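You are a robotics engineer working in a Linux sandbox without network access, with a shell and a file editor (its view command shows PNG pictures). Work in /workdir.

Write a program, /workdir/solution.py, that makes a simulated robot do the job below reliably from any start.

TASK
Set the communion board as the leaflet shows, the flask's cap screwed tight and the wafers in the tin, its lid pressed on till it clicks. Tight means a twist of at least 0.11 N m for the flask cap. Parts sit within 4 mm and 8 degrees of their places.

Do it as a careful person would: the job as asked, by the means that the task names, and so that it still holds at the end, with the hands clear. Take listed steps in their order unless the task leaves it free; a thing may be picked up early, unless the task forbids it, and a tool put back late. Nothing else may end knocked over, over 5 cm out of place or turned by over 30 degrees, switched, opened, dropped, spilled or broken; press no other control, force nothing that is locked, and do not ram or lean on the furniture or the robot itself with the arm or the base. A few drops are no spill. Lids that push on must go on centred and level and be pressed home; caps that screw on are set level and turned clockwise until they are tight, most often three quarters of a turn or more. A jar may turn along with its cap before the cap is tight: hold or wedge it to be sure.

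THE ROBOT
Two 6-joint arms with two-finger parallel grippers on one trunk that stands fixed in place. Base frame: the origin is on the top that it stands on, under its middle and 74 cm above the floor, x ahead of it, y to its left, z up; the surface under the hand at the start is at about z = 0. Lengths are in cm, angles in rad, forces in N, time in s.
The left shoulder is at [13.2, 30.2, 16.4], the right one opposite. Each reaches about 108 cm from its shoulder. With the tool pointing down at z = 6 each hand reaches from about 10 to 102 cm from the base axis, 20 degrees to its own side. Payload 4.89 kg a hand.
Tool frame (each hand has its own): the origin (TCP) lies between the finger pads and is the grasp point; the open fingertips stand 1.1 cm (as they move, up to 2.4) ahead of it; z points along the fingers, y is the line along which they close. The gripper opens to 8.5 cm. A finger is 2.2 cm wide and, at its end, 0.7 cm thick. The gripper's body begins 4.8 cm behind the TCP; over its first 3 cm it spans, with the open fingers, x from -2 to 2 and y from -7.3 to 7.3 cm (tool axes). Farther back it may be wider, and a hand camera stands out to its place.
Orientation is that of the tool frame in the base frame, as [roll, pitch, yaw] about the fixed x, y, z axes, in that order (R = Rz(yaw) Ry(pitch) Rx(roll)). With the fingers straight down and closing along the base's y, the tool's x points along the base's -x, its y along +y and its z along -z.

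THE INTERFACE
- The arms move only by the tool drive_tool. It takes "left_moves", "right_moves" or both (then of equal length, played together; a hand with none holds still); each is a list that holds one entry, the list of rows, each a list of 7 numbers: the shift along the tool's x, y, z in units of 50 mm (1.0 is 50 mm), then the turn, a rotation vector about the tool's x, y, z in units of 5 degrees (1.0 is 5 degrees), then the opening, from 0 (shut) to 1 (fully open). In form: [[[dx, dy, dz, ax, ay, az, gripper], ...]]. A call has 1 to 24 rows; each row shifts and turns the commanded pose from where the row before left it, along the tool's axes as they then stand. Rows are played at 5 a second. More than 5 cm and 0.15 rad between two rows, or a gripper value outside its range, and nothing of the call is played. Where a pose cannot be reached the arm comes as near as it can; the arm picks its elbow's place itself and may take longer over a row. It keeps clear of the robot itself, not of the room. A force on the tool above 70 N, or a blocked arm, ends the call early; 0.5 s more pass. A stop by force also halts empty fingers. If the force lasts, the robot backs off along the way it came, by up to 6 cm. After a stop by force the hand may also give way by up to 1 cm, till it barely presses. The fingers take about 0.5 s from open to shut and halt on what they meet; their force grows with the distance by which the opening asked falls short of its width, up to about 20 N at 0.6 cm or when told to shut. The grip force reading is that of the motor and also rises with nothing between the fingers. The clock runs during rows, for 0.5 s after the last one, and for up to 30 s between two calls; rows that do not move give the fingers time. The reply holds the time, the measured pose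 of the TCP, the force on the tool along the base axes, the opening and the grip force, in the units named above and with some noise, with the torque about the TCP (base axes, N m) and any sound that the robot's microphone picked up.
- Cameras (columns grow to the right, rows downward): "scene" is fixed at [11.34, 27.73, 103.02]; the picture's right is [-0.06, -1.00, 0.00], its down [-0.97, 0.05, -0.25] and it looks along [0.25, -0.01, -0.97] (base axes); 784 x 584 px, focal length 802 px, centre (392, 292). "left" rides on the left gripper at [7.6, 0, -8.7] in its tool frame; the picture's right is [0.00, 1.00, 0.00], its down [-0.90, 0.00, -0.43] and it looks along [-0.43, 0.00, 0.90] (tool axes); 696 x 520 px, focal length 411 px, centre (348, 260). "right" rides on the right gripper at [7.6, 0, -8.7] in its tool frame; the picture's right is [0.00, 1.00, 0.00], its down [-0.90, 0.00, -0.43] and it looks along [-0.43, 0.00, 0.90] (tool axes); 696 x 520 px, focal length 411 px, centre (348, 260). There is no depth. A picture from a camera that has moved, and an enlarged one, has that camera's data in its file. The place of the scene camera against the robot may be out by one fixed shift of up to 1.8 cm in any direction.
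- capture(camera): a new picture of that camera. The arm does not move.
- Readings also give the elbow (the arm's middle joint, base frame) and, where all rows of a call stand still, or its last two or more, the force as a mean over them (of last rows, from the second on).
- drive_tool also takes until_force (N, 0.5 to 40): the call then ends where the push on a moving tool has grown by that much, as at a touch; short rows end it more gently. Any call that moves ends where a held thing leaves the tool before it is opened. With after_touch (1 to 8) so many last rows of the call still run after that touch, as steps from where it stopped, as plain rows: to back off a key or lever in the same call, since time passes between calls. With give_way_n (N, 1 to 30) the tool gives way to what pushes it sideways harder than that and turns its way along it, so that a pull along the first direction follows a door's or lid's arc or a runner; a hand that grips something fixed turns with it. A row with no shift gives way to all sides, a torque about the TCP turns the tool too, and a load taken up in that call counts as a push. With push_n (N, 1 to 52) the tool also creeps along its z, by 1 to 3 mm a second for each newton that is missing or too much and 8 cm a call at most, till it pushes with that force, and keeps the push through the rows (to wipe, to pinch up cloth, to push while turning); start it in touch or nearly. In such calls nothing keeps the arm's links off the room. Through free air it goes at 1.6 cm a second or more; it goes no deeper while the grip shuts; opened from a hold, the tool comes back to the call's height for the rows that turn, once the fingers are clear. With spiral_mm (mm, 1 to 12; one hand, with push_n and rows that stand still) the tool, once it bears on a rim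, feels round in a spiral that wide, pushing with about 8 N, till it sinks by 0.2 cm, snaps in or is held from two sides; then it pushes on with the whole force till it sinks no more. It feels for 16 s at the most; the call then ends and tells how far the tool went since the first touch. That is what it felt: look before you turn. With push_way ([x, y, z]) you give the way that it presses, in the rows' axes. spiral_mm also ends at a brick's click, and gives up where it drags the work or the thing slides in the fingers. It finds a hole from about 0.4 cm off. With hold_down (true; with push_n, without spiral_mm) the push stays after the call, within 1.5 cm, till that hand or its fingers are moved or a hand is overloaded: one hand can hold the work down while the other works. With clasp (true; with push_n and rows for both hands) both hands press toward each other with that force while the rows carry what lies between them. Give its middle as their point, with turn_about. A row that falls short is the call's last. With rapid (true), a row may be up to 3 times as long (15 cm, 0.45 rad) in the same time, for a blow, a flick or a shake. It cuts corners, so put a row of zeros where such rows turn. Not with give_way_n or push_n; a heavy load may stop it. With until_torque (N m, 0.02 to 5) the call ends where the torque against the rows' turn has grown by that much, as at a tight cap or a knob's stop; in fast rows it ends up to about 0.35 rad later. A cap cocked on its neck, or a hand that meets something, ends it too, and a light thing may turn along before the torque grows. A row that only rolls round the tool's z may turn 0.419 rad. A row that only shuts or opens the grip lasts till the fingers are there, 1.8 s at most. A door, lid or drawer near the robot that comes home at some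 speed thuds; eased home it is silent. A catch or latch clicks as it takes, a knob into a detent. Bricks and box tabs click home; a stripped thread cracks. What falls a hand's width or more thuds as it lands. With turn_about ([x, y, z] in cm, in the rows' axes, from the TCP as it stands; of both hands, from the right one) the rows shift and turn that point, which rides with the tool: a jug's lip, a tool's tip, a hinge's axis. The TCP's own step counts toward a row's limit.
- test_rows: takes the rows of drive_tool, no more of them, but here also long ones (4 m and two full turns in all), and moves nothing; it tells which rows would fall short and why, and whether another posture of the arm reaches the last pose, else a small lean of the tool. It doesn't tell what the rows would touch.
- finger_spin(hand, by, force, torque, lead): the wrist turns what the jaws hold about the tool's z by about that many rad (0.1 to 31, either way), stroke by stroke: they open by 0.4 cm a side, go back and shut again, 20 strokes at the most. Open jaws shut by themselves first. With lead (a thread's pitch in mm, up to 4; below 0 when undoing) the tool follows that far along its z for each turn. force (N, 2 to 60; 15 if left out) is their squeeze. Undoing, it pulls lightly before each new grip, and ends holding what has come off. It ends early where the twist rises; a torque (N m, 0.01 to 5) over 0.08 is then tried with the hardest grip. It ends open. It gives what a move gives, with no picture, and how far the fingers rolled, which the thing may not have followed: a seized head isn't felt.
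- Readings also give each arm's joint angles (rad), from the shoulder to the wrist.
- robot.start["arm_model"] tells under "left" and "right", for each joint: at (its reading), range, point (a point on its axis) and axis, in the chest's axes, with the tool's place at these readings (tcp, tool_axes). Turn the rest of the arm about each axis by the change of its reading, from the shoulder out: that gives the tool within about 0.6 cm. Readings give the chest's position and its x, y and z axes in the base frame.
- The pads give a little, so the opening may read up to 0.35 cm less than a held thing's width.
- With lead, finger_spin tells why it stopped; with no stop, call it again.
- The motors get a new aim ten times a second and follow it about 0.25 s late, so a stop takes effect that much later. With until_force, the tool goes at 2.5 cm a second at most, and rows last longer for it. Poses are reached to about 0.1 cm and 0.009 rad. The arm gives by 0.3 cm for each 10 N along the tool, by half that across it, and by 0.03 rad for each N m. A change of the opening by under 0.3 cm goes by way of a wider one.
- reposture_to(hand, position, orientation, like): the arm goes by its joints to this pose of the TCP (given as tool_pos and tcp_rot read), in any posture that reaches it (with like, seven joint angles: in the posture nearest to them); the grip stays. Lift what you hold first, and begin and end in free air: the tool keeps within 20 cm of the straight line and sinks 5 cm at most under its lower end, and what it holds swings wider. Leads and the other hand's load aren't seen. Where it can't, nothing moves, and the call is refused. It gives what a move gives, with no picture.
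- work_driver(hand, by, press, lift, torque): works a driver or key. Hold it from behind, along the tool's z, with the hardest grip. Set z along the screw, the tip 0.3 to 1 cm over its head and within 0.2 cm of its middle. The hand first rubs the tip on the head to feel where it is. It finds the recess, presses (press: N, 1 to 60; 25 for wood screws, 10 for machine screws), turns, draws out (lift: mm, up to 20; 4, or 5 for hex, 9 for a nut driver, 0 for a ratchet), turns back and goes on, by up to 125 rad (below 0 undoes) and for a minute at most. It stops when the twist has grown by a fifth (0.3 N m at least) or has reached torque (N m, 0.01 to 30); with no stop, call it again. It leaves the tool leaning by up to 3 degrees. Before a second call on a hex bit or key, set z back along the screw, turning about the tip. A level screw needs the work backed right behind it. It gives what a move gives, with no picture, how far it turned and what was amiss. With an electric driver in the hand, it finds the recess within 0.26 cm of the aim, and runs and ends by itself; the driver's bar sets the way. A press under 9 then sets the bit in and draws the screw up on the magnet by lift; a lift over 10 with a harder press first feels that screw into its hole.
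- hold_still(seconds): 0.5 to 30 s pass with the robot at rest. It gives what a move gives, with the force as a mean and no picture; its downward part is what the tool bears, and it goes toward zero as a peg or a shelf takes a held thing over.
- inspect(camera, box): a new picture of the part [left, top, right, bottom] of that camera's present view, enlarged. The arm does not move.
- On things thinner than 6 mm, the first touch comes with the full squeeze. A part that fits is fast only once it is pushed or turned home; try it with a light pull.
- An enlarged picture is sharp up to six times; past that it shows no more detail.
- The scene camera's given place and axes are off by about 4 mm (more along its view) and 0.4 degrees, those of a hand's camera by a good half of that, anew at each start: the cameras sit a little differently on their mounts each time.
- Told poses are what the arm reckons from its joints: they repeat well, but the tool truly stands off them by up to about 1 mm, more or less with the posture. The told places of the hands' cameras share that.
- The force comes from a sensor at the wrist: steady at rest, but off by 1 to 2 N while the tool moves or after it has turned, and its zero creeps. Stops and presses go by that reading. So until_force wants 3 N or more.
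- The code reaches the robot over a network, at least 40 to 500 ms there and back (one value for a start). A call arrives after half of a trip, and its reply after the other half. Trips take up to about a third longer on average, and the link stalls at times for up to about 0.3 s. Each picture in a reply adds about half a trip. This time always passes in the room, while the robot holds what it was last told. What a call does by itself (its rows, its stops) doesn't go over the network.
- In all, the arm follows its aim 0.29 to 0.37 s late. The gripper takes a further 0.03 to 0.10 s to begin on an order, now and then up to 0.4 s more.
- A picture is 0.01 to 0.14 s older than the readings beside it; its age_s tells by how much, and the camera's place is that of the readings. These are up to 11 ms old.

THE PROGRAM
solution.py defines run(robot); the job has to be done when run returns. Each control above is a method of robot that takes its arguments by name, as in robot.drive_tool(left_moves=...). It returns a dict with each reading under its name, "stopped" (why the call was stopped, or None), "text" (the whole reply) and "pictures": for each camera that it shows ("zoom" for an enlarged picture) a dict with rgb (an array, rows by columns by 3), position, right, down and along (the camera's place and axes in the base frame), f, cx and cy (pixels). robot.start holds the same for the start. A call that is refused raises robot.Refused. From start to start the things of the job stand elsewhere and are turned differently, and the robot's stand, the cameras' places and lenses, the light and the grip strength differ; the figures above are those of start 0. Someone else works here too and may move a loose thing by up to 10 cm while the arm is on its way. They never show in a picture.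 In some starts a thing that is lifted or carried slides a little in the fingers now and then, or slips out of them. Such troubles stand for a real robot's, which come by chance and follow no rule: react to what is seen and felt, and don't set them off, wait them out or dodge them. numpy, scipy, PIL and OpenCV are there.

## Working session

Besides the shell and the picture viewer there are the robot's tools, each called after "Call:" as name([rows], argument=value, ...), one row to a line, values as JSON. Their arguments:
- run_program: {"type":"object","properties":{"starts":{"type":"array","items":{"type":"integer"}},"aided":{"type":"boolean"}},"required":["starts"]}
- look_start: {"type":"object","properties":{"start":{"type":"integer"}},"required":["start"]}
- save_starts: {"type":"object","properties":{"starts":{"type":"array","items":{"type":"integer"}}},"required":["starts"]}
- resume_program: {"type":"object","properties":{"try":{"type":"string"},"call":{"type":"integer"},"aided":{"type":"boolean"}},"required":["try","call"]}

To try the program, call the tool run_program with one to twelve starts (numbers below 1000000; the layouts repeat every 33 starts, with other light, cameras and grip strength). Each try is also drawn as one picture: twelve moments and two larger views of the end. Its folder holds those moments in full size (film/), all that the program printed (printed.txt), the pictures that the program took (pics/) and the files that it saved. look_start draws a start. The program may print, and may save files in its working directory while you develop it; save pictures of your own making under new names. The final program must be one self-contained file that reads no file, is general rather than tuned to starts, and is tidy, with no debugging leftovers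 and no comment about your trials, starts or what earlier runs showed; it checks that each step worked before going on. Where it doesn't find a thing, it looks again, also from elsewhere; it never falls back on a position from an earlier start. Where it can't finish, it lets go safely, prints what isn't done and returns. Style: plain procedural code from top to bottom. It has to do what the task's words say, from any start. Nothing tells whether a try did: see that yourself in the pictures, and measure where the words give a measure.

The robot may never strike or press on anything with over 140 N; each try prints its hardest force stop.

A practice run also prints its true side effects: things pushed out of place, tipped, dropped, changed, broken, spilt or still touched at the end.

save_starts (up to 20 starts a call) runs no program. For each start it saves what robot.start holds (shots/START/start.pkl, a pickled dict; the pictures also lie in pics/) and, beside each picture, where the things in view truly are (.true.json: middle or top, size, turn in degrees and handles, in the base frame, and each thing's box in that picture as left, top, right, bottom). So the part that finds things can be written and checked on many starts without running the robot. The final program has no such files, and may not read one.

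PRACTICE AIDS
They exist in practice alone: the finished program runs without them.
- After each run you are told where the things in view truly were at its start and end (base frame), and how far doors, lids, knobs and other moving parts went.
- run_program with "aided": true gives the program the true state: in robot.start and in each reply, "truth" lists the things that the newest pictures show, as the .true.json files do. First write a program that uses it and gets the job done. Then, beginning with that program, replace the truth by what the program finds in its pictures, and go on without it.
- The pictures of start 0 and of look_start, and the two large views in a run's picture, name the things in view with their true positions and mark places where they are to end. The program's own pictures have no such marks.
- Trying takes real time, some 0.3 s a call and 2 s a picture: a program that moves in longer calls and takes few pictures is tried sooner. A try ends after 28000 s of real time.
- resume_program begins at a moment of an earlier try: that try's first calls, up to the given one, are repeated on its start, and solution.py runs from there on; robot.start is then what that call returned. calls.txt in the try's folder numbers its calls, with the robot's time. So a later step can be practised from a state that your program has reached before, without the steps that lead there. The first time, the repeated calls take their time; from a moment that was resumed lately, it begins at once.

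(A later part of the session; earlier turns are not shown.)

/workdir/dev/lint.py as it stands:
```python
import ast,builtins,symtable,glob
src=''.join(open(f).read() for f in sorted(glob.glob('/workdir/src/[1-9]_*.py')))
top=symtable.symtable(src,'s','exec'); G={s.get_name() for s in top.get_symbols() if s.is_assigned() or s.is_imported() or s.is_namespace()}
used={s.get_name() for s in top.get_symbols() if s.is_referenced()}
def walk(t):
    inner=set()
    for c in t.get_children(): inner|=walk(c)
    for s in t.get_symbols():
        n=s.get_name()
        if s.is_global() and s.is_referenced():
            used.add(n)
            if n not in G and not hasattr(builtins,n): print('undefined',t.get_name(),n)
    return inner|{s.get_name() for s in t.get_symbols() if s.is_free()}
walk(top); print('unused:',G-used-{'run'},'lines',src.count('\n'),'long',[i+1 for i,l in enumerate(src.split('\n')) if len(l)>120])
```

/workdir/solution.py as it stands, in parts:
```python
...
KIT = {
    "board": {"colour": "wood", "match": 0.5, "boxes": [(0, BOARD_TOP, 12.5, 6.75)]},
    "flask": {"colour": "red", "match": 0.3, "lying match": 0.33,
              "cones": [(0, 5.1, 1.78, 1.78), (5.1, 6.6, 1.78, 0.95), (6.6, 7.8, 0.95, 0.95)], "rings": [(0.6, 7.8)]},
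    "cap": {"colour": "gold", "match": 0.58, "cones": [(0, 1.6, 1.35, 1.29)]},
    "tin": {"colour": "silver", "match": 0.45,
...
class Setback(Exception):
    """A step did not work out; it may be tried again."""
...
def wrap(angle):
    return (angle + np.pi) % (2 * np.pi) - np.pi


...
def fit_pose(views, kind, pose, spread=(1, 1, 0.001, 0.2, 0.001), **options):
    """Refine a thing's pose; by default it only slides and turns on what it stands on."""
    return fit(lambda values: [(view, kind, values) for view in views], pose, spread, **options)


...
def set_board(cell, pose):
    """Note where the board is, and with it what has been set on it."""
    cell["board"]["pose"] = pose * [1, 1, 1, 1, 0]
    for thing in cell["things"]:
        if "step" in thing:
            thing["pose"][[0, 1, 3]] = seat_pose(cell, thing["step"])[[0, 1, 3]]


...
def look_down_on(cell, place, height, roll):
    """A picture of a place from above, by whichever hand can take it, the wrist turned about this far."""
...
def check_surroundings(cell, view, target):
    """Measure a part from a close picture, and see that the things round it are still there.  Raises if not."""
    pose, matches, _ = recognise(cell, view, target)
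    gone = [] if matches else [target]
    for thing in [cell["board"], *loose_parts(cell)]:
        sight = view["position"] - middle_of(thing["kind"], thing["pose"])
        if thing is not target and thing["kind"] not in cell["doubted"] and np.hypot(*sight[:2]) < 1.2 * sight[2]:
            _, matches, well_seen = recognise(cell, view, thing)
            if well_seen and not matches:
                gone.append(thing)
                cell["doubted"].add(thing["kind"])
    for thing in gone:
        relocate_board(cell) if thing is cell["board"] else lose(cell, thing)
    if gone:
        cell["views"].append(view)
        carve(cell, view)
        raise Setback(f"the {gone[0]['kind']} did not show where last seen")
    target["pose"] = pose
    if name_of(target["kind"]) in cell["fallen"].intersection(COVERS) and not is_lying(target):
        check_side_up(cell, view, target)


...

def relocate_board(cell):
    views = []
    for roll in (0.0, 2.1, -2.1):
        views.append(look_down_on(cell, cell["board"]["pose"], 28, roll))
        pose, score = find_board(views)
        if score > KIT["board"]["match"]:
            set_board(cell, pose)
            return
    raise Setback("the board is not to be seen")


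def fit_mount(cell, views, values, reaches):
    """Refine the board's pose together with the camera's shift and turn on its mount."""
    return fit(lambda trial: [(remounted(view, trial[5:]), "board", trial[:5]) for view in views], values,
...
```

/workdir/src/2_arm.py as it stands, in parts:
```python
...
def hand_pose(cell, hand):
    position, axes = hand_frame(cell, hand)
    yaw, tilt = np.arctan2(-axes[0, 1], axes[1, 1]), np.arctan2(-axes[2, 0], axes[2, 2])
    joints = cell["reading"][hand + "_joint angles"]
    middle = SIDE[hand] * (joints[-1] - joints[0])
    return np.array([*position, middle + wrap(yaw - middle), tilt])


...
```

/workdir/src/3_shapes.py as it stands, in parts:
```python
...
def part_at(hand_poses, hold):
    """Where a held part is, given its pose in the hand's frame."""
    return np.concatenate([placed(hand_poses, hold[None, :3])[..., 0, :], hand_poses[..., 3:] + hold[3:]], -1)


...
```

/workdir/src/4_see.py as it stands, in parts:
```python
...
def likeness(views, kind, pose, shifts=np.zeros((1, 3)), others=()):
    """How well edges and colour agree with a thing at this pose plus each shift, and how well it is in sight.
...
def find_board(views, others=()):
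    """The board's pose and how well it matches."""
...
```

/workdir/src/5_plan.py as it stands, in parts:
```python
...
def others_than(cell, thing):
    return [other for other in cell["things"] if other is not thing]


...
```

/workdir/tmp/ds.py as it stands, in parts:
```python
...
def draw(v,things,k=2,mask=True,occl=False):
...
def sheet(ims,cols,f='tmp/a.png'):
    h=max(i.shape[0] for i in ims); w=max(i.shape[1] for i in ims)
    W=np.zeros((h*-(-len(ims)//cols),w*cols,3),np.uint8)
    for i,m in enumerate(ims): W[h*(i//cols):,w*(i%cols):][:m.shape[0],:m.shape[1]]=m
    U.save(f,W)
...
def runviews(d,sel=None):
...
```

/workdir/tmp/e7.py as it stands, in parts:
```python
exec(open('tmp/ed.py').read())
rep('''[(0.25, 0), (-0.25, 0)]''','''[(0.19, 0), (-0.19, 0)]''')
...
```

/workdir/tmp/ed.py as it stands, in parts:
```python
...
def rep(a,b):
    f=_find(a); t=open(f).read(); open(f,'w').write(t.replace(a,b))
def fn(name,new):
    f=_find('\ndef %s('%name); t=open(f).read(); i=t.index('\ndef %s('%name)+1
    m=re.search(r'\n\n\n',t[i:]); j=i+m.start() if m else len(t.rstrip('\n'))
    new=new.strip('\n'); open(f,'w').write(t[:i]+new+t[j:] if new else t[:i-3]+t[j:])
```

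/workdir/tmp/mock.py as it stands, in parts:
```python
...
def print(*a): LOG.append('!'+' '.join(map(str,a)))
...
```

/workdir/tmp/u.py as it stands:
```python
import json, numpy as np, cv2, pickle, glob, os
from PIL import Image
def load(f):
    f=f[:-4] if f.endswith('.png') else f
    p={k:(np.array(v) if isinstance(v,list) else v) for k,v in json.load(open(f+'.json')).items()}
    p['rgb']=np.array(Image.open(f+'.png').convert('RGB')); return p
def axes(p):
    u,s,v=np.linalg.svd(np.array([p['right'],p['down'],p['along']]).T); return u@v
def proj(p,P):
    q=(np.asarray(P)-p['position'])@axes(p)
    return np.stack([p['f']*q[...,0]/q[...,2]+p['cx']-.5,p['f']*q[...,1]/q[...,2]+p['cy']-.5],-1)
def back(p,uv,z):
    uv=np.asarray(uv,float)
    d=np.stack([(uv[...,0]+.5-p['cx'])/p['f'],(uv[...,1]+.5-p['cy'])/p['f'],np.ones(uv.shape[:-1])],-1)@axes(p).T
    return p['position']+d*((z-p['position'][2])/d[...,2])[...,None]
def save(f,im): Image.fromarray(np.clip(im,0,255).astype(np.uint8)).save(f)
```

```bash
cd /workdir && cat src/4_see.py
```

```text
# ---------------------------------------------------------------- pictures

def robot_balls(cell):
    """The whole robot as it now stands."""
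    balls = [beads(a, b, r + 1.5, 16) for a, b, r in TRUNK]
    for hand in SIDE:
        pose = hand_pose(cell, hand)
        balls += [links_of(posture(cell, hand, pose[None]), "column", "shoulder", "upper", "fore", "wrist")[0],
                  carried(pose, hand_balls(finger_gap(cell, hand)))]
    return np.concatenate(balls)


def free_range(cell, view, shape):
    """For each pixel, how far the camera sees before the robot is in the way."""
    rows, columns = np.mgrid[1.5:shape[0]:4, 1.5:shape[1]:4]
    rays = np.dstack([columns - view["centre"][0], rows - view["centre"][1], np.full(rows.shape, view["f"])])
    rays = np.float32(rays @ view["axes"].T / np.linalg.norm(rays, axis=-1, keepdims=True))
    reach = np.full(rows.shape, 999, np.float32)
    for *centre, radius in robot_balls(cell):
        offset = np.float32(centre - view["position"])
        away = np.linalg.norm(offset)
        if away > radius + 3:
            hit = rays @ offset > np.sqrt(away ** 2 - radius ** 2)
            reach[hit] = np.minimum(reach[hit], away)
    reach = cv2.morphologyEx(reach, cv2.MORPH_OPEN, cv2.getStructuringElement(cv2.MORPH_ELLIPSE, (11, 11)))
    return cv2.resize(reach, shape[::-1], interpolation=cv2.INTER_NEAREST)


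def table_tint(cell, camera, tints):
    """The colour in which this camera shows the table top: the greenest of the common ones in its pictures so far."""
    counts, ticks, _ = np.histogram2d(*tints[::9].T, np.arange(-0.45, 0.25, 0.005))
    counts = cell["tints"][camera] = cell["tints"].get(camera, 0) + ndimage.gaussian_filter(counts, 3)
    red, blue = np.meshgrid(ticks[:-1] + 0.0025, ticks[:-1] + 0.0025, indexing="ij")
    best = np.argmax(counts * (counts > 0.1 * counts.max()) * np.exp(-12 * red - 8 * blue))
    return np.float32([red.flat[best], blue.flat[best]]) + 0.003


def has_colour(tint, name):
    (start, end), width = np.float32(COLOURS[name][:2]), COLOURS[name][2]
    share = np.clip((tint - start) @ (end - start) / ((end - start) ** 2).sum(), 0, 1)
    return np.hypot(*np.moveaxis(tint - start - share[..., None] * (end - start), -1, 0)) < width


def colour_masks(cell, view, rgb):
    """Which pixels show each colour.  The light's own colour varies, and is judged by the table top round about."""
    soft = np.log(cv2.GaussianBlur(rgb, (0, 0), 1.2) + 8)
    tint, bright = soft[..., ::2] - soft[..., 1:2], soft.max(-1) > np.log(36)
    tint -= table_tint(cell, view["camera"], tint[bright & (view["range"] > 900)])
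    table = np.float32(has_colour(tint, "table") & bright & (view["range"] > 900))
    tint -= cv2.blur(tint * table[..., None], (121, 121)) / (cv2.blur(table, (121, 121))[..., None] + 0.03)
    masks = {name: np.uint8(has_colour(tint, name) & bright) for name in COLOURS}
    washed_out = soft[..., 1] > np.log(223)
    masks["cream"] |= washed_out & (tint[..., 1] > -0.3)
    masks["gold"] |= washed_out & (tint[..., 1] < -0.25)
    return masks


def view_of(cell, camera, picture):
    """Work a picture up into what the finders use: colour masks, edges and the camera's place.

    That place is reckoned from the TCP, so that its error turns with the hand and can be calibrated out.
    """
    turn, _, back = np.linalg.svd(np.array([picture["right"], picture["down"], picture["along"]], float).T)
    tcp, axes = hand_frame(cell, camera)[0], turn @ back
    perch = cell["perch"].setdefault(camera, (picture["position"] - tcp) @ axes)
    view = {"camera": camera, "told": (tcp + axes @ perch, axes), "f": picture["f"],
            "centre": np.array([picture["cx"], picture["cy"]]) - 0.5}
    view = remounted(view, cell["mount"].get(camera, np.zeros(6)))
    rgb = np.asarray(picture["rgb"], np.float32)
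    view["range"] = free_range(cell, view, rgb.shape[:2])
    view.update(colour_masks(cell, view, rgb))
    shade = np.log(cv2.GaussianBlur(rgb, (0, 0), 0.7) + 20)
    view["shade"] = np.dstack([shade.mean(-1), shade[..., 0] - shade[..., 1], 0.7 * (shade[..., 2] - shade[..., 1])])
    gx, gy = (cv2.Sobel(view["shade"], -1, *order, scale=1 / 8) for order in ((1, 0), (0, 1)))
    xx, yy, xy = (cv2.GaussianBlur((a * b).sum(-1), (0, 0), 1.2) for a, b in ((gx, gx), (gy, gy), (gx, gy)))
    view["grain"] = np.dstack([xx - yy, 2 * xy]) / (xx + yy + 0.03 ** 2)[..., None]
    return view


def remounted(view, fix):
    """The same view with the camera shifted and turned a little on its mount."""
    position, axes = view["told"]
    return dict(view, position=position + axes @ fix[:3], axes=axes @ Rotation.from_rotvec(fix[3:]).as_matrix())


def project(view, points):
    seen = (points - view["position"]) @ view["axes"]
    return view["f"] * seen[..., :2] / np.maximum(seen[..., 2:], 0.5) + view["centre"]


def sample(image, pixels):
    """Values of an image at a table of pixels; zero outside it."""
    return cv2.remap(image, np.float32(np.clip(pixels, -9, 9999)), None, cv2.INTER_LINEAR)


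def in_sight(view, points):
    """Which of a table of points lie in the picture and are not hidden by the robot."""
    return sample(view["range"], project(view, points)) > np.linalg.norm(points - view["position"], axis=-1)


# ---------------------------------------------------------------- matching shapes to pictures

def clear_of(view, points, things):
    """Which points are not hidden by these things."""
    sight = view["position"] - points
    rays = points + np.geomspace(0.3, 11, 14)[:, None, None] * sight / np.linalg.norm(sight, axis=1, keepdims=True)
    clear = np.ones(len(points), bool)
    for thing in things:
        clear &= distance_to(thing["kind"], thing["pose"], rays).min(0) > -0.04
    return clear


def normals_in(view, points, directions):
    """The normals, in the picture, of lines that run through these points in these directions."""
    along = project(view, points + 0.01 * directions) - project(view, points)
    return along[:, ::-1] * [1, -1] / (np.linalg.norm(along, axis=1, keepdims=True) + 1e-9)


def outline(view, kind, pose, others=()):
    """The lines of a thing that show in a view: points in its own frame, and their normals in the picture."""
    rows = edges_of(kind)
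    sight = (view["position"] - pose[:3]) @ axes_of(pose) - rows[:, :3]
    one, two = (sight * rows[:, 6:9]).sum(1) > 0, (sight * rows[:, 9:12]).sum(1) > 0
    rows = rows[np.where(rows[:, 12] > 0, one | two, one ^ two)]
    rows = rows[clear_of(view, placed(pose, rows[:, :3]), [*others, {"kind": kind, "pose": pose}])]
    return rows[:, :3], normals_in(view, placed(pose, rows[:, :3]), rows[:, 3:6] @ axes_of(pose).T)


def edge_agreement(view, points, normals):
    """For a table of points on an outline, from 1 where the picture has an edge along it to -1 where across it."""
    grain = sample(view["grain"], project(view, points))
    return grain[..., 0] * (normals[:, 0] ** 2 - normals[:, 1] ** 2) + grain[..., 1] * 2 * normals.prod(1)


def likeness(views, kind, pose, shifts=np.zeros((1, 3)), others=()):
    """How well edges and colour agree with a thing at this pose plus each shift, and how well it is in sight.

    Less of a silver part need show its colour, since its sides mirror the table.
    """
    total, weight = np.zeros(len(shifts)), np.zeros(len(shifts))
    enough = 0.35 if KIT[kind]["colour"] == "silver" else 0.6
    core = placed(pose, core_of(kind)) + shifts[:, None]
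    for view in views:
        if not in_sight(view, core[::7]).any():
            continue
        points, normals = outline(view, kind, pose, others)
        if len(points) < 8:
            continue
        points = placed(pose, points) + shifts[:, None]
        shown = in_sight(view, points)
        core_shown = in_sight(view, core) & clear_of(view, placed(pose, core_of(kind)), others)
        edges = (edge_agreement(view, points, normals) * shown).sum(1) / (shown.sum(1) + 1)
        colour = (sample(view[KIT[kind]["colour"]], project(view, core)) * core_shown).sum(1) / (core_shown.sum(1) + 1)
        sharpness = min(1.5, view["f"] / np.linalg.norm(pose[:3] - view["position"]) / 10)
        worth = shown.mean(1) * core_shown.mean(1) * sharpness ** 2
        total += worth * edges * np.minimum(colour / enough, 1)
        weight += worth
    return total / (weight + 0.05), weight


def nearest_edges(view, kind, pose, reach, others):
    """Pair a thing's outline with the edges found within reach (pixels) across it."""
    points, normals = outline(view, kind, pose, others)
    if len(points) == 0:
        return points, normals, normals, np.zeros(0)
    pixels, shown = project(view, placed(pose, points)), in_sight(view, placed(pose, points)[None])[0]
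    steps = np.arange(-reach - 1, reach + 1.1, 0.5)
    across = pixels[:, None] + steps[:, None] * normals[:, None]
    shown &= sample(view["range"], across).min(1) > 0
    profile = sum(sample(view["shade"], across + aside * normals[:, None, ::-1] * [1, -1]) for aside in (-1.5, 0, 1.5))
    slope = np.linalg.norm(profile[:, 2:] - profile[:, :-2], axis=-1) / 3
    before, here, after, steps = slope[:, :-2], slope[:, 1:-1], slope[:, 2:], steps[2:-2]
    merit = ((here > before) & (here >= after)) * here ** 2 / (here ** 2 + 0.04 ** 2) * np.exp(-(steps / reach) ** 2)
    best = np.arange(len(points)), merit.argmax(1)
    offset = (steps + 0.25 * (after - before) / np.maximum(2 * here - before - after, 1e-6))[best]
    keep = shown & (merit[best] > 0.05)
    return points[keep], normals[keep], (pixels + offset[:, None] * normals)[keep], merit[best][keep]


def fit(layout, start, spread, reaches=(6, 4, 2.5, 1.5, 1.5), others=()):
    """Adjust values, each expected within its spread, till outlines lie on the edges in the pictures.

    layout(values) lists (view, kind, pose).
    """
    start, spread = np.array(start, float), np.array(spread, float)
    values = start.copy()
    for reach in reaches:
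        pairs = [nearest_edges(view, kind, pose, reach, others) for view, kind, pose in layout(values)]
        merit = np.concatenate([pair[3] for pair in pairs])
        misses = [np.concatenate([((project(view, placed(pose, points)) - found) * normals).sum(1)
                                  for (view, _, pose), (points, normals, found, _) in zip(layout(trial), pairs)])
                  for trial in [values, *(values + 0.01 * np.diag(spread))]]
        slopes, step = (np.array(misses[1:]) - misses[0]) / 0.01, np.zeros(len(values))
        for _ in range(4):
            weighted = slopes * merit / (1 + ((misses[0] + step @ slopes) / (0.4 * reach)) ** 2) / 4
            step = -np.linalg.solve(weighted @ slopes.T + np.eye(len(values)),
                                    weighted @ misses[0] + (values - start) / spread)
        values = values + step * spread
    return values


def fit_pose(views, kind, pose, spread=(1, 1, 0.001, 0.2, 0.001), **options):
    """Refine a thing's pose; by default it only slides and turns on what it stands on."""
    return fit(lambda values: [(view, kind, values) for view in views], pose, spread, **options)


# ---------------------------------------------------------------- finding things

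def ground_grid(low, high, step, z):
    x, y = np.meshgrid(np.arange(low[0], high[0], step), np.arange(low[1], high[1], step), indexing="ij")
    return np.dstack([x, y, np.full(x.shape, z)])


def nearby(reach):
    """Level shifts on a fine grid."""
    return ground_grid((-reach, -reach), (reach + 0.01, reach + 0.01), max(reach, 1) / 14, 0).reshape(-1, 3)


def share_of(views, colour, points):
    """For a table of points, in what share of the views that see them they show this colour."""
    shown = [in_sight(view, points) for view in views]
    hits = sum(sample(view[colour], project(view, points)) * seen for view, seen in zip(views, shown))
    return hits / np.maximum(sum(shown), 1)


def find_board(views, others=()):
    """The board's pose and how well it matches."""
    grid = ground_grid(*WORK_AREA, 0.5, BOARD_TOP)
    evidence = np.float32(share_of(views, "wood", grid) - share_of(views, "table", grid))
    patch, guesses = ground_grid((-15, -15), (15.1, 15.1), 0.5, 1.2), []
    for yaw in np.arange(0, np.pi, np.pi / 60):
        stencil = np.clip(0.5 - 2 * distance_to("board", np.array([0, 0, 0, yaw, 0]), patch), 0, 1)
        cover = cv2.filter2D(evidence, -1, np.float32(stencil), borderType=cv2.BORDER_CONSTANT)
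        guesses.append((cover.max(), *grid.reshape(-1, 3)[cover.argmax(), :2], yaw))
    _, x, y, yaw = max(guesses)
    poses = [fit_pose(views, "board", [x, y, 0, yaw + turn, 0], reaches=(12, 8, 5, 3, 2), others=others)
             for turn in (0, np.pi)]
    scores = [likeness(views, "board", pose, others=others)[0][0] for pose in poses]
    return poses[np.argmax(scores)], max(scores)


def has_hole(views, kind, pose):
    """Whether a dark spot shows in the middle of a thing's top, as on a nut that is otherwise much like the cap."""
    disc = [pose[0], pose[1], top_of(kind, pose)] + np.linspace(0.1, 0.8, 8)[:, None, None] * spokes(12)
    shades = [sample(view["shade"], project(view, disc))[..., 0] for view in views if in_sight(view, disc).all()]
    return np.median([np.median(shade[5:]) - shade[:4].min() for shade in shades] or [0]) > 0.28


def standing_out(views, kind, pose):
    """A factor on a part's score: high if table or board show all round it, low if it is a piece of something else.

    It is also low if the table shows where a lying part's axis should be, as when it is taken end for end.
    """
    bare = []
    for view in views:
        hull = cv2.convexHull(np.int32(np.clip(project(view, placed(pose, edges_of(kind)[:, :3])) + 0.5, -999, 9999)))
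        away = cv2.distanceTransform(cv2.fillConvexPoly(np.ones_like(view["table"]), hull, 0), cv2.DIST_L2, 3)
        away *= np.linalg.norm(pose[:3] - view["position"]) / view["f"]
        bare.extend((view["table"] | view["wood"])[(away > 0.3) & (away < 0.9) & (view["range"] > 900)])
    factor = 0.5 + 0.65 * np.mean(bare or [0])
    if abs(pose[4]) < 0.1 or KIT[kind]["colour"] == "silver":
        return factor
    axis = placed(pose, np.outer(np.linspace(0.05, 0.95, 10) * height_of(kind), UP))
    return factor * (1 - 0.5 * share_of(views, "table", axis[None]).max())


def candidates(views, kind, ground, tilt=0.0, count=8):
    """The likeliest poses of a part that rests at this tilt over one of these points: (score, weight, pose)."""
    upright_round = is_round(kind) and abs(np.sin(tilt)) < 0.01
    yaws = [0.0] if upright_round else np.arange(0, np.pi if tilt == 0 else 2 * np.pi, np.pi / 12)
    probe = 0.9 * height_of(kind) if upright_round else middle_of(kind, resting(kind, 0, 0, tilt=tilt))[2]
    spots = np.concatenate([part[share_of(views, KIT[kind]["colour"], part[None] + probe * UP)[0] > 0.4]
                            for part in np.array_split(ground, len(ground) // 30000 + 1)])
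    tiles, guesses = (spots // [6, 6, 1]) @ [1, 100, 10000], []
    for tile in np.unique(tiles):
        group = spots[tiles == tile]
        for yaw in yaws:
            pose = resting(kind, *group.mean(0), yaw, tilt)
            scores = likeness(views, kind, pose, group - group.mean(0))[0]
            guesses += [(scores[index], group[index], pose + [*(group[index] - group.mean(0)), 0, 0])
                        for index in np.argsort(-scores)[:12] if scores[index] > 0.15]
    taken, found = [], []
    for _, spot, pose in sorted(guesses, key=lambda guess: -guess[0]):
        if len(taken) < count and all(np.linalg.norm(spot - other) > 2 for other in taken):
            taken.append(spot)
            near = [view for view in views if in_sight(view, spot[None, None] + probe * UP)[0, 0]] or views
            pose = fit_pose(near, kind, pose, reaches=(4, 2.5, 1.5))
            score, weight = likeness(views, kind, pose)
            found.append((score[0] * standing_out(near, kind, pose), weight[0], pose))
    return sorted(found, key=lambda entry: -entry[0])
```

```bash
cd /workdir && sed -n '430,452p' runs/048_start2075/calls.txt | cut -c1-150; ls runs/048_start2075/pics/*.png | tail -22; cat > tmp/q.py <<'E'
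exec(open('tmp/ds.py').read())
P=pickle.load(open('runs/048_start2075/data.pkl','rb'))
print([(p['call'],p['by']) for p in P if p['call']>425])
E
python3 tmp/q.py
```

```text
430 663.2 s drive_tool
431 663.2 s capture
432 665.5 s drive_tool
433 666.6 s drive_tool
434 667.8 s drive_tool
435 667.9 s capture
436 668.6 s test_rows
437 674.1 s drive_tool
438 675.1 s drive_tool
439 675.2 s capture
440 675.9 s test_rows
441 681.5 s drive_tool
442 682.4 s drive_tool
443 682.5 s capture
444 683.3 s test_rows
445 688.9 s drive_tool
446 693.6 s drive_tool
447 693.7 s capture
448 694.5 s test_rows
449 699.1 s drive_tool
450 699.2 s capture
451 701.2 s drive_tool
452 702.4 s drive_tool
runs/048_start2075/pics/431_right.png
runs/048_start2075/pics/435_right.png
runs/048_start2075/pics/443_right.png
runs/048_start2075/pics/450_right.png
runs/048_start2075/pics/454_right.png
runs/048_start2075/pics/461_right.png
runs/048_start2075/pics/465_right.png
runs/048_start2075/pics/471_right.png
runs/048_start2075/pics/478_right.png
runs/048_start2075/pics/482_right.png
runs/048_start2075/pics/486_right.png
runs/048_start2075/pics/490_right.png
runs/048_start2075/pics/495_right.png
runs/048_start2075/pics/498_right.png
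runs/048_start2075/pics/502_right.png
runs/048_start2075/pics/512_right.png
runs/048_start2075/pics/515_right.png
runs/048_start2075/pics/521_right.png
runs/048_start2075/pics/527_right.png
runs/048_start2075/pics/531_right.png
runs/048_start2075/pics/538_right.png
runs/048_start2075/pics/542_right.png
[(431, 'line_up'), (435, 'line_up'), (439, 'look_with'), (443, 'look_with'), (447, 'look_with'), (450, 'line_up'), (454, 'line_up'), (464, 'look_with'), (467, 'pick_up'), (472, 'pick_up'), (478, 'line_up'), (482, 'line_up'), (489, 'make_trip'), (493, 'look_with')]
```

```bash
cd /workdir && cat > tmp/q.py <<'E'
exec(open('tmp/ds.py').read())
V=runviews('runs/048_start2075',lambda p:431<=p['call']<=447)
ims=[]
for v in V:
    c=v['cell']; b=c['board']
    held={'kind':'cup','pose':part_at(hand_pose(c,'right'),c['load']['right']['hold'])}
    ims.append(draw(v,[b],1))
    print(v['call'],likeness([v],'board',b['pose']),likeness([v],'board',b['pose'],others=others_than(c,b)),likeness([v],'board',b['pose'],others=others_than(c,b)+[held]))
for n in (3,4,5):
    print(find_board(V[2:n]),find_board(V[2:n],others_than(c,b)),b['pose'])
sheet(ims[1:],2)
E
python3 tmp/q.py
```

```text
431 (array([0.329]), array([0.718])) (array([0.62]), array([0.377])) (array([0.624]), array([0.376]))
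435 (array([0.154]), array([0.668])) (array([0.303]), array([0.283])) (array([0.34]), array([0.267]))
439 (array([0.453]), array([1.165])) (array([0.628]), array([0.906])) (array([0.628]), array([0.906]))
443 (array([0.46]), array([1.191])) (array([0.67]), array([0.819])) (array([0.67]), array([0.819]))
447 (array([0.427]), array([1.131])) (array([0.679]), array([0.725])) (array([0.679]), array([0.725]))
(array([22.343, 11.366, -0.   ,  4.816, -0.   ]), np.float64(0.46138149518035493)) (array([22.33, 11.33, -0.  ,  4.82, -0.  ]), np.float64(0.6324439668281724)) [22.365 11.31   0.035  4.817  0.   ]
(array([22.384, 11.34 , -0.   ,  4.818, -0.   ]), np.float64(0.4664863385267504)) (array([22.38 , 11.331, -0.   ,  4.818, -0.   ]), np.float64(0.6655562836805541)) [22.365 11.31   0.035  4.817  0.   ]
(array([22.375, 11.333, -0.   ,  4.817, -0.   ]), np.float64(0.4695054606288712)) (array([22.371, 11.328, -0.   ,  4.818,  0.   ]), np.float64(0.6842350209378207)) [22.365 11.31   0.035  4.817  0.   ]
```

View /workdir/tmp/a.png

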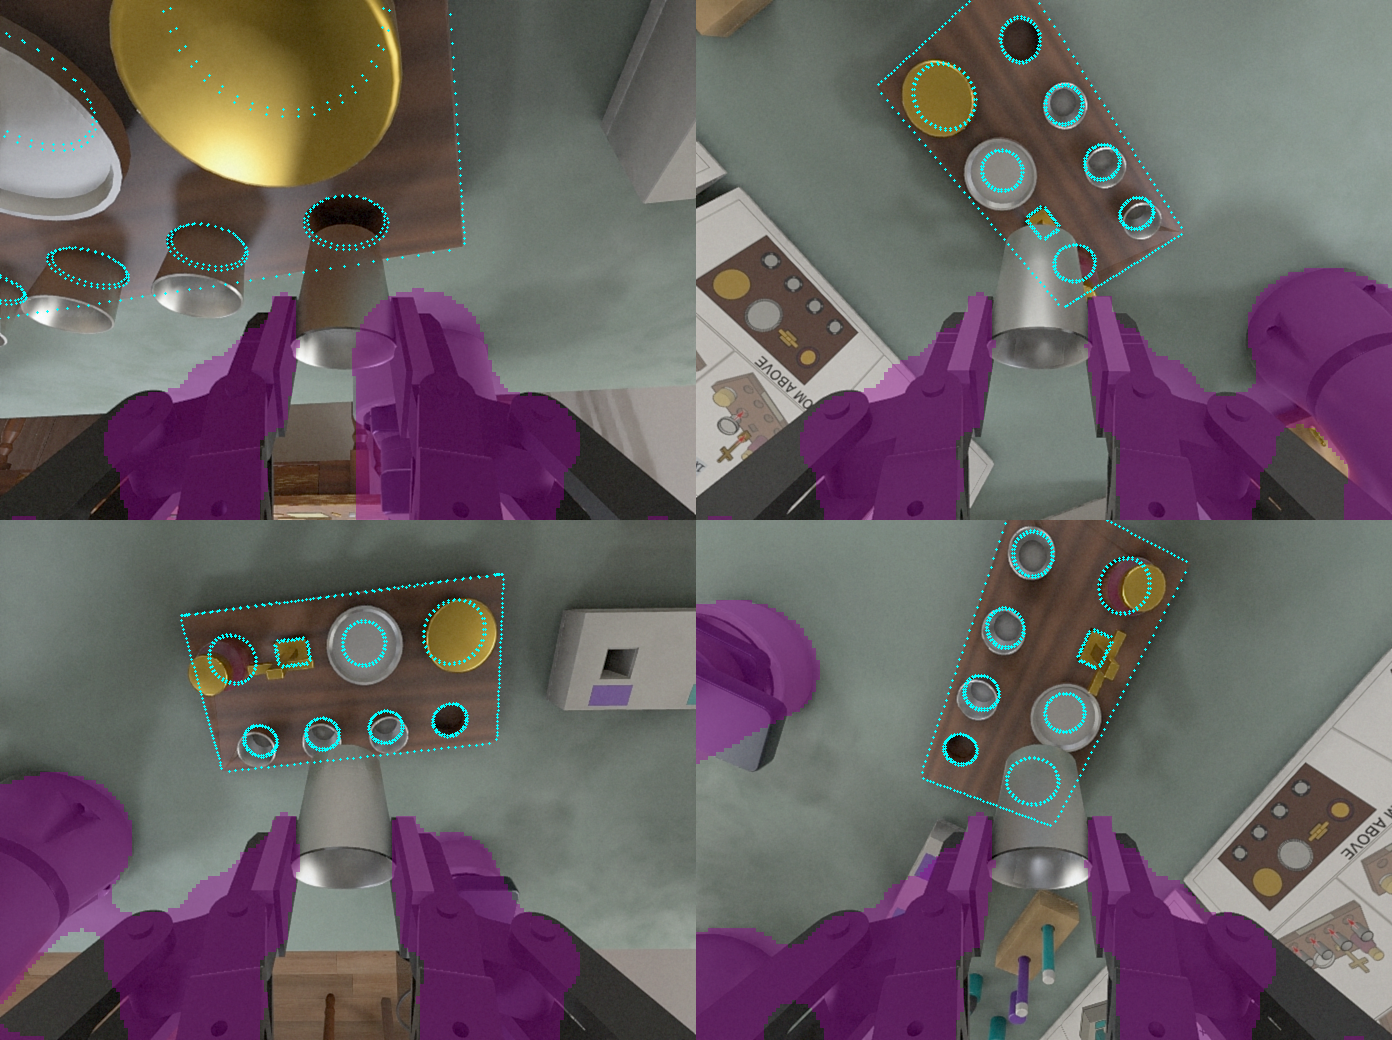

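```bash
cd /workdir && cat tmp/ed.py && cat > tmp/e1.py <<'E'
exec(open('tmp/ed.py').read())
fn('relocate_board','''def relocate_board(cell):
    """Find the board again.  It has not been turned end for end, and what is set on it has gone along."""
    views, board, before = [], cell["board"], cell["board"]["pose"]
    for roll in (0.0, 2.1, -2.1):
        views.append(look_down_on(cell, before, 28, roll))
        pose = find_board(views)[0]
        pose[3] = before[3] + wrap(2 * (pose[3] - before[3])) / 2
        set_board(cell, pose)
        if likeness(views, "board", pose, others=others_than(cell, board))[0] > KIT["board"]["match"]:
            return
        set_board(cell, before)
    raise Setback("the board is not to be seen")
''')
rep('def find_board(views, others=()):','def find_board(views):')
rep('''    poses = [fit_pose(views, "board", [x, y, 0, yaw + turn, 0], reaches=(12, 8, 5, 3, 2), others=others)
             for turn in (0, np.pi)]
    scores = [likeness(views, "board", pose, others=others)[0][0] for pose in poses]''','''    poses = [fit_pose(views, "board", [x, y, 0, yaw + turn, 0], reaches=(12, 8, 5, 3, 2)) for turn in (0, np.pi)]
    scores = [likeness(views, "board", pose)[0][0] for pose in poses]''')
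E
python3 tmp/e1.py && ./build.sh final && diff -r tmp/src_bak5 src; cat build.sh; cat src/3_shapes.py; wc solution.py; grep -n "open(\|pickle\|truth\|print(" solution.py
```

```text
import re,glob
def _find(s):
    r=[f for f in glob.glob('src/[1-9]_*.py')+['dev/trace.py'] if s in open(f).read()]
    assert len(r)==1,(s,r); assert open(r[0]).read().count(s)==1,(s,'many'); return r[0]
def rep(a,b):
    f=_find(a); t=open(f).read(); open(f,'w').write(t.replace(a,b))
def fn(name,new):
    f=_find('\ndef %s('%name); t=open(f).read(); i=t.index('\ndef %s('%name)+1
    m=re.search(r'\n\n\n',t[i:]); j=i+m.start() if m else len(t.rstrip('\n'))
    new=new.strip('\n'); open(f,'w').write(t[:i]+new+t[j:] if new else t[:i-3]+t[j:])
1878 solution.py
unused: set() lines 1878 long []
diff -r tmp/src_bak5/4_see.py src/4_see.py
228c228
< def find_board(views, others=()):
---
> def find_board(views):
238,240c238,239
<     poses = [fit_pose(views, "board", [x, y, 0, yaw + turn, 0], reaches=(12, 8, 5, 3, 2), others=others)
<              for turn in (0, np.pi)]
<     scores = [likeness(views, "board", pose, others=others)[0][0] for pose in poses]
---
>     poses = [fit_pose(views, "board", [x, y, 0, yaw + turn, 0], reaches=(12, 8, 5, 3, 2)) for turn in (0, np.pi)]
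>     scores = [likeness(views, "board", pose)[0][0] for pose in poses]
diff -r tmp/src_bak5/6_stock.py src/6_stock.py
222c222,223
<     views = []
---
>     """Find the board again.  It has not been turned end for end, and what is set on it has gone along."""
>     views, board, before = [], cell["board"], cell["board"]["pose"]
224,227c225,229
<         views.append(look_down_on(cell, cell["board"]["pose"], 28, roll))
<         pose, score = find_board(views)
<         if score > KIT["board"]["match"]:
<             set_board(cell, pose)
---
>         views.append(look_down_on(cell, before, 28, roll))
>         pose = find_board(views)[0]
>         pose[3] = before[3] + wrap(2 * (pose[3] - before[3])) / 2
>         set_board(cell, pose)
>         if likeness(views, "board", pose, others=others_than(cell, board))[0] > KIT["board"]["match"]:
228a231
>         set_board(cell, before)
#!/bin/sh
cd /workdir; if [ "$1" = final ]; then cat src/[1-9]_*.py > solution.py; else cat src/[1-9]_*.py dev/trace.py $1 > solution.py; fi; python3 -c "import solution" && wc -l solution.py; rm -rf __pycache__
python3 dev/lint.py


# ---------------------------------------------------------------- shapes of the kit

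def blocks_of(kind):
    return KIT[kind].get("cones") or KIT[kind]["boxes"]


def name_of(kind):
    return kind.split()[-1]


def is_round(kind):
    return "cones" in KIT[kind]


def height_of(kind):
    return max(block[1] for block in blocks_of(kind))


def radius_of(kind):
    return max(max(block[2:]) for block in blocks_of(kind))


def middle_of(kind, pose):
    return placed(pose, [[0, 0, height_of(kind) / 2]])[..., 0, :]


def distance_to(kind, pose, points):
    """How far points lie outside a thing, taken as solid; negative inside."""
    x, y, z = np.moveaxis((points - pose[:3]) @ axes_of(pose), -1, 0)
    nearest = np.inf
    for bottom, top, one, two in blocks_of(kind):
        beyond = [np.maximum(bottom - z, z - top)]
        if is_round(kind):
            beyond.append(np.hypot(x, y) - np.interp(z, [bottom, top], [one, two]))
        else:
            beyond += [abs(x) - one, abs(y) - two]
        outside = np.sqrt(sum(np.maximum(part, 0) ** 2 for part in beyond))
        nearest = np.minimum(nearest, outside + np.minimum(np.max(beyond, 0), 0))
    return nearest


def edge_rows(points, along, one, two, sharp=1.0):
    """Edge samples as rows: point, direction, the normals of the faces that meet there, and whether it is a crease."""
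    rows = np.concatenate(np.broadcast_arrays(points, along, one, two), -1).reshape(-1, 12)
    return np.column_stack([rows, np.full(len(rows), sharp)])


def spokes(count=36, turn=0.0):
    angles = (np.arange(count) + turn) * 2 * np.pi / count
    return np.stack([np.cos(angles), np.sin(angles), 0 * angles], -1)


def box_edges(middle, half):
    rows = []
    for a, b, c in (np.roll(np.eye(3), turn, 0) for turn in range(3)):
        run = np.linspace(-1, 1, int(np.clip(half @ a * 6, 2, 40)) + 2)[1:-1, None] * a
        rows += [edge_rows(middle + (run + p * b + q * c) * half, a, p * b, q * c) for p in (-1, 1) for q in (-1, 1)]
    return np.concatenate(rows)


@lru_cache(None)
def edges_of(kind):
    """Every line of a thing that can show in a picture."""
    out, around, rows = spokes(), spokes(turn=9), []
    for bottom, top, one, two in blocks_of(kind):
        if not is_round(kind):
            rows.append(box_edges((bottom + top) / 2 * UP, np.array([one, two, (top - bottom) / 2])))
            continue
        low, high, slope = one * out + bottom * UP, two * out + top * UP, (one - two) / (top - bottom) * UP
        side = np.linspace(low, high, int((top - bottom) / 0.35) + 2)[1:-1]
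        rows += [edge_rows(low, around, out + slope, -UP), edge_rows(high, around, out + slope, UP),
                 edge_rows(side, high - low, spokes(turn=-0.5) + slope, spokes(turn=0.5) + slope, 0.0)]
    rows += [edge_rows(radius * out + z * UP, around, UP, UP) for radius, z in KIT[kind].get("rings", [])]
    if kind == "board":
        for down in (0, CHAMFER):
            rows += [edge_rows((radius - down) * out + [u, v, BOARD_TOP - down], around, UP, UP)
                     for u, v, radius in ROUND_RECESSES]
            u, v, along, across = SQUARE_RECESS
            square = box_edges([u, v, BOARD_TOP - down], np.array([along - down, across - down, 0]))
            rows.append(square[square[:, 8] + square[:, 11] > 0])
    return np.concatenate(rows)


@lru_cache(None)
def core_of(kind):
    """Points spread through a thing."""
    radius = radius_of(kind)
    points = np.random.default_rng(0).uniform([-radius, -radius, 0], [radius, radius, height_of(kind)], (4000, 3))
    return points[distance_to(kind, np.zeros(5), points) < -0.15][:48]


def resting(kind, x, y, support=0.0, yaw=0.0, tilt=0.0):
    """The pose of a part that rests on a level surface with its middle over this point."""
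    pose = np.array([0, 0, 0, yaw, tilt], float)
    pose[:3] = *([x, y] - middle_of(kind, pose)[:2]), support - placed(pose, edges_of(kind)[:, :3])[:, 2].min()
    return pose


def top_of(kind, pose):
    return placed(pose, edges_of(kind)[:, :3])[:, 2].max()


def part_at(hand_poses, hold):
    """Where a held part is, given its pose in the hand's frame."""
    return np.concatenate([placed(hand_poses, hold[None, :3])[..., 0, :], hand_poses[..., 3:] + hold[3:]], -1)


def hand_for(part_poses, hold):
    """Where the hand must be for its part to be at these poses."""
    poses = part_poses - hold * [0, 0, 0, 1, 1]
    return poses + part_poses - part_at(poses, hold)
 1878 12094 94214 solution.py
1839:        print(f"Setback: {setback}.")
1862:        print("Nothing is done: the board was not found.")
1878:    print(f"Not done: {undone}." if undone else "The board is set.")
```

```bash
cd /workdir && cat > tmp/e1.py <<'E'
exec(open('tmp/ed.py').read())
rep('''    """Find the board again.  It has not been turned end for end, and what is set on it has gone along."""''','''    """Find the board again.  What is set on it has gone along, and hides the recesses that tell its ends apart."""''')
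rep('''        pose[3] = before[3] + wrap(2 * (pose[3] - before[3])) / 2
''','''        if any("step" in thing for thing in cell["things"]):
            pose[3] = before[3] + wrap(2 * (pose[3] - before[3])) / 2
''')
E
python3 tmp/e1.py && ./build.sh final && cp -r src tmp/src_bak6
```

```text
1879 solution.py
unused: set() lines 1879 long []
```

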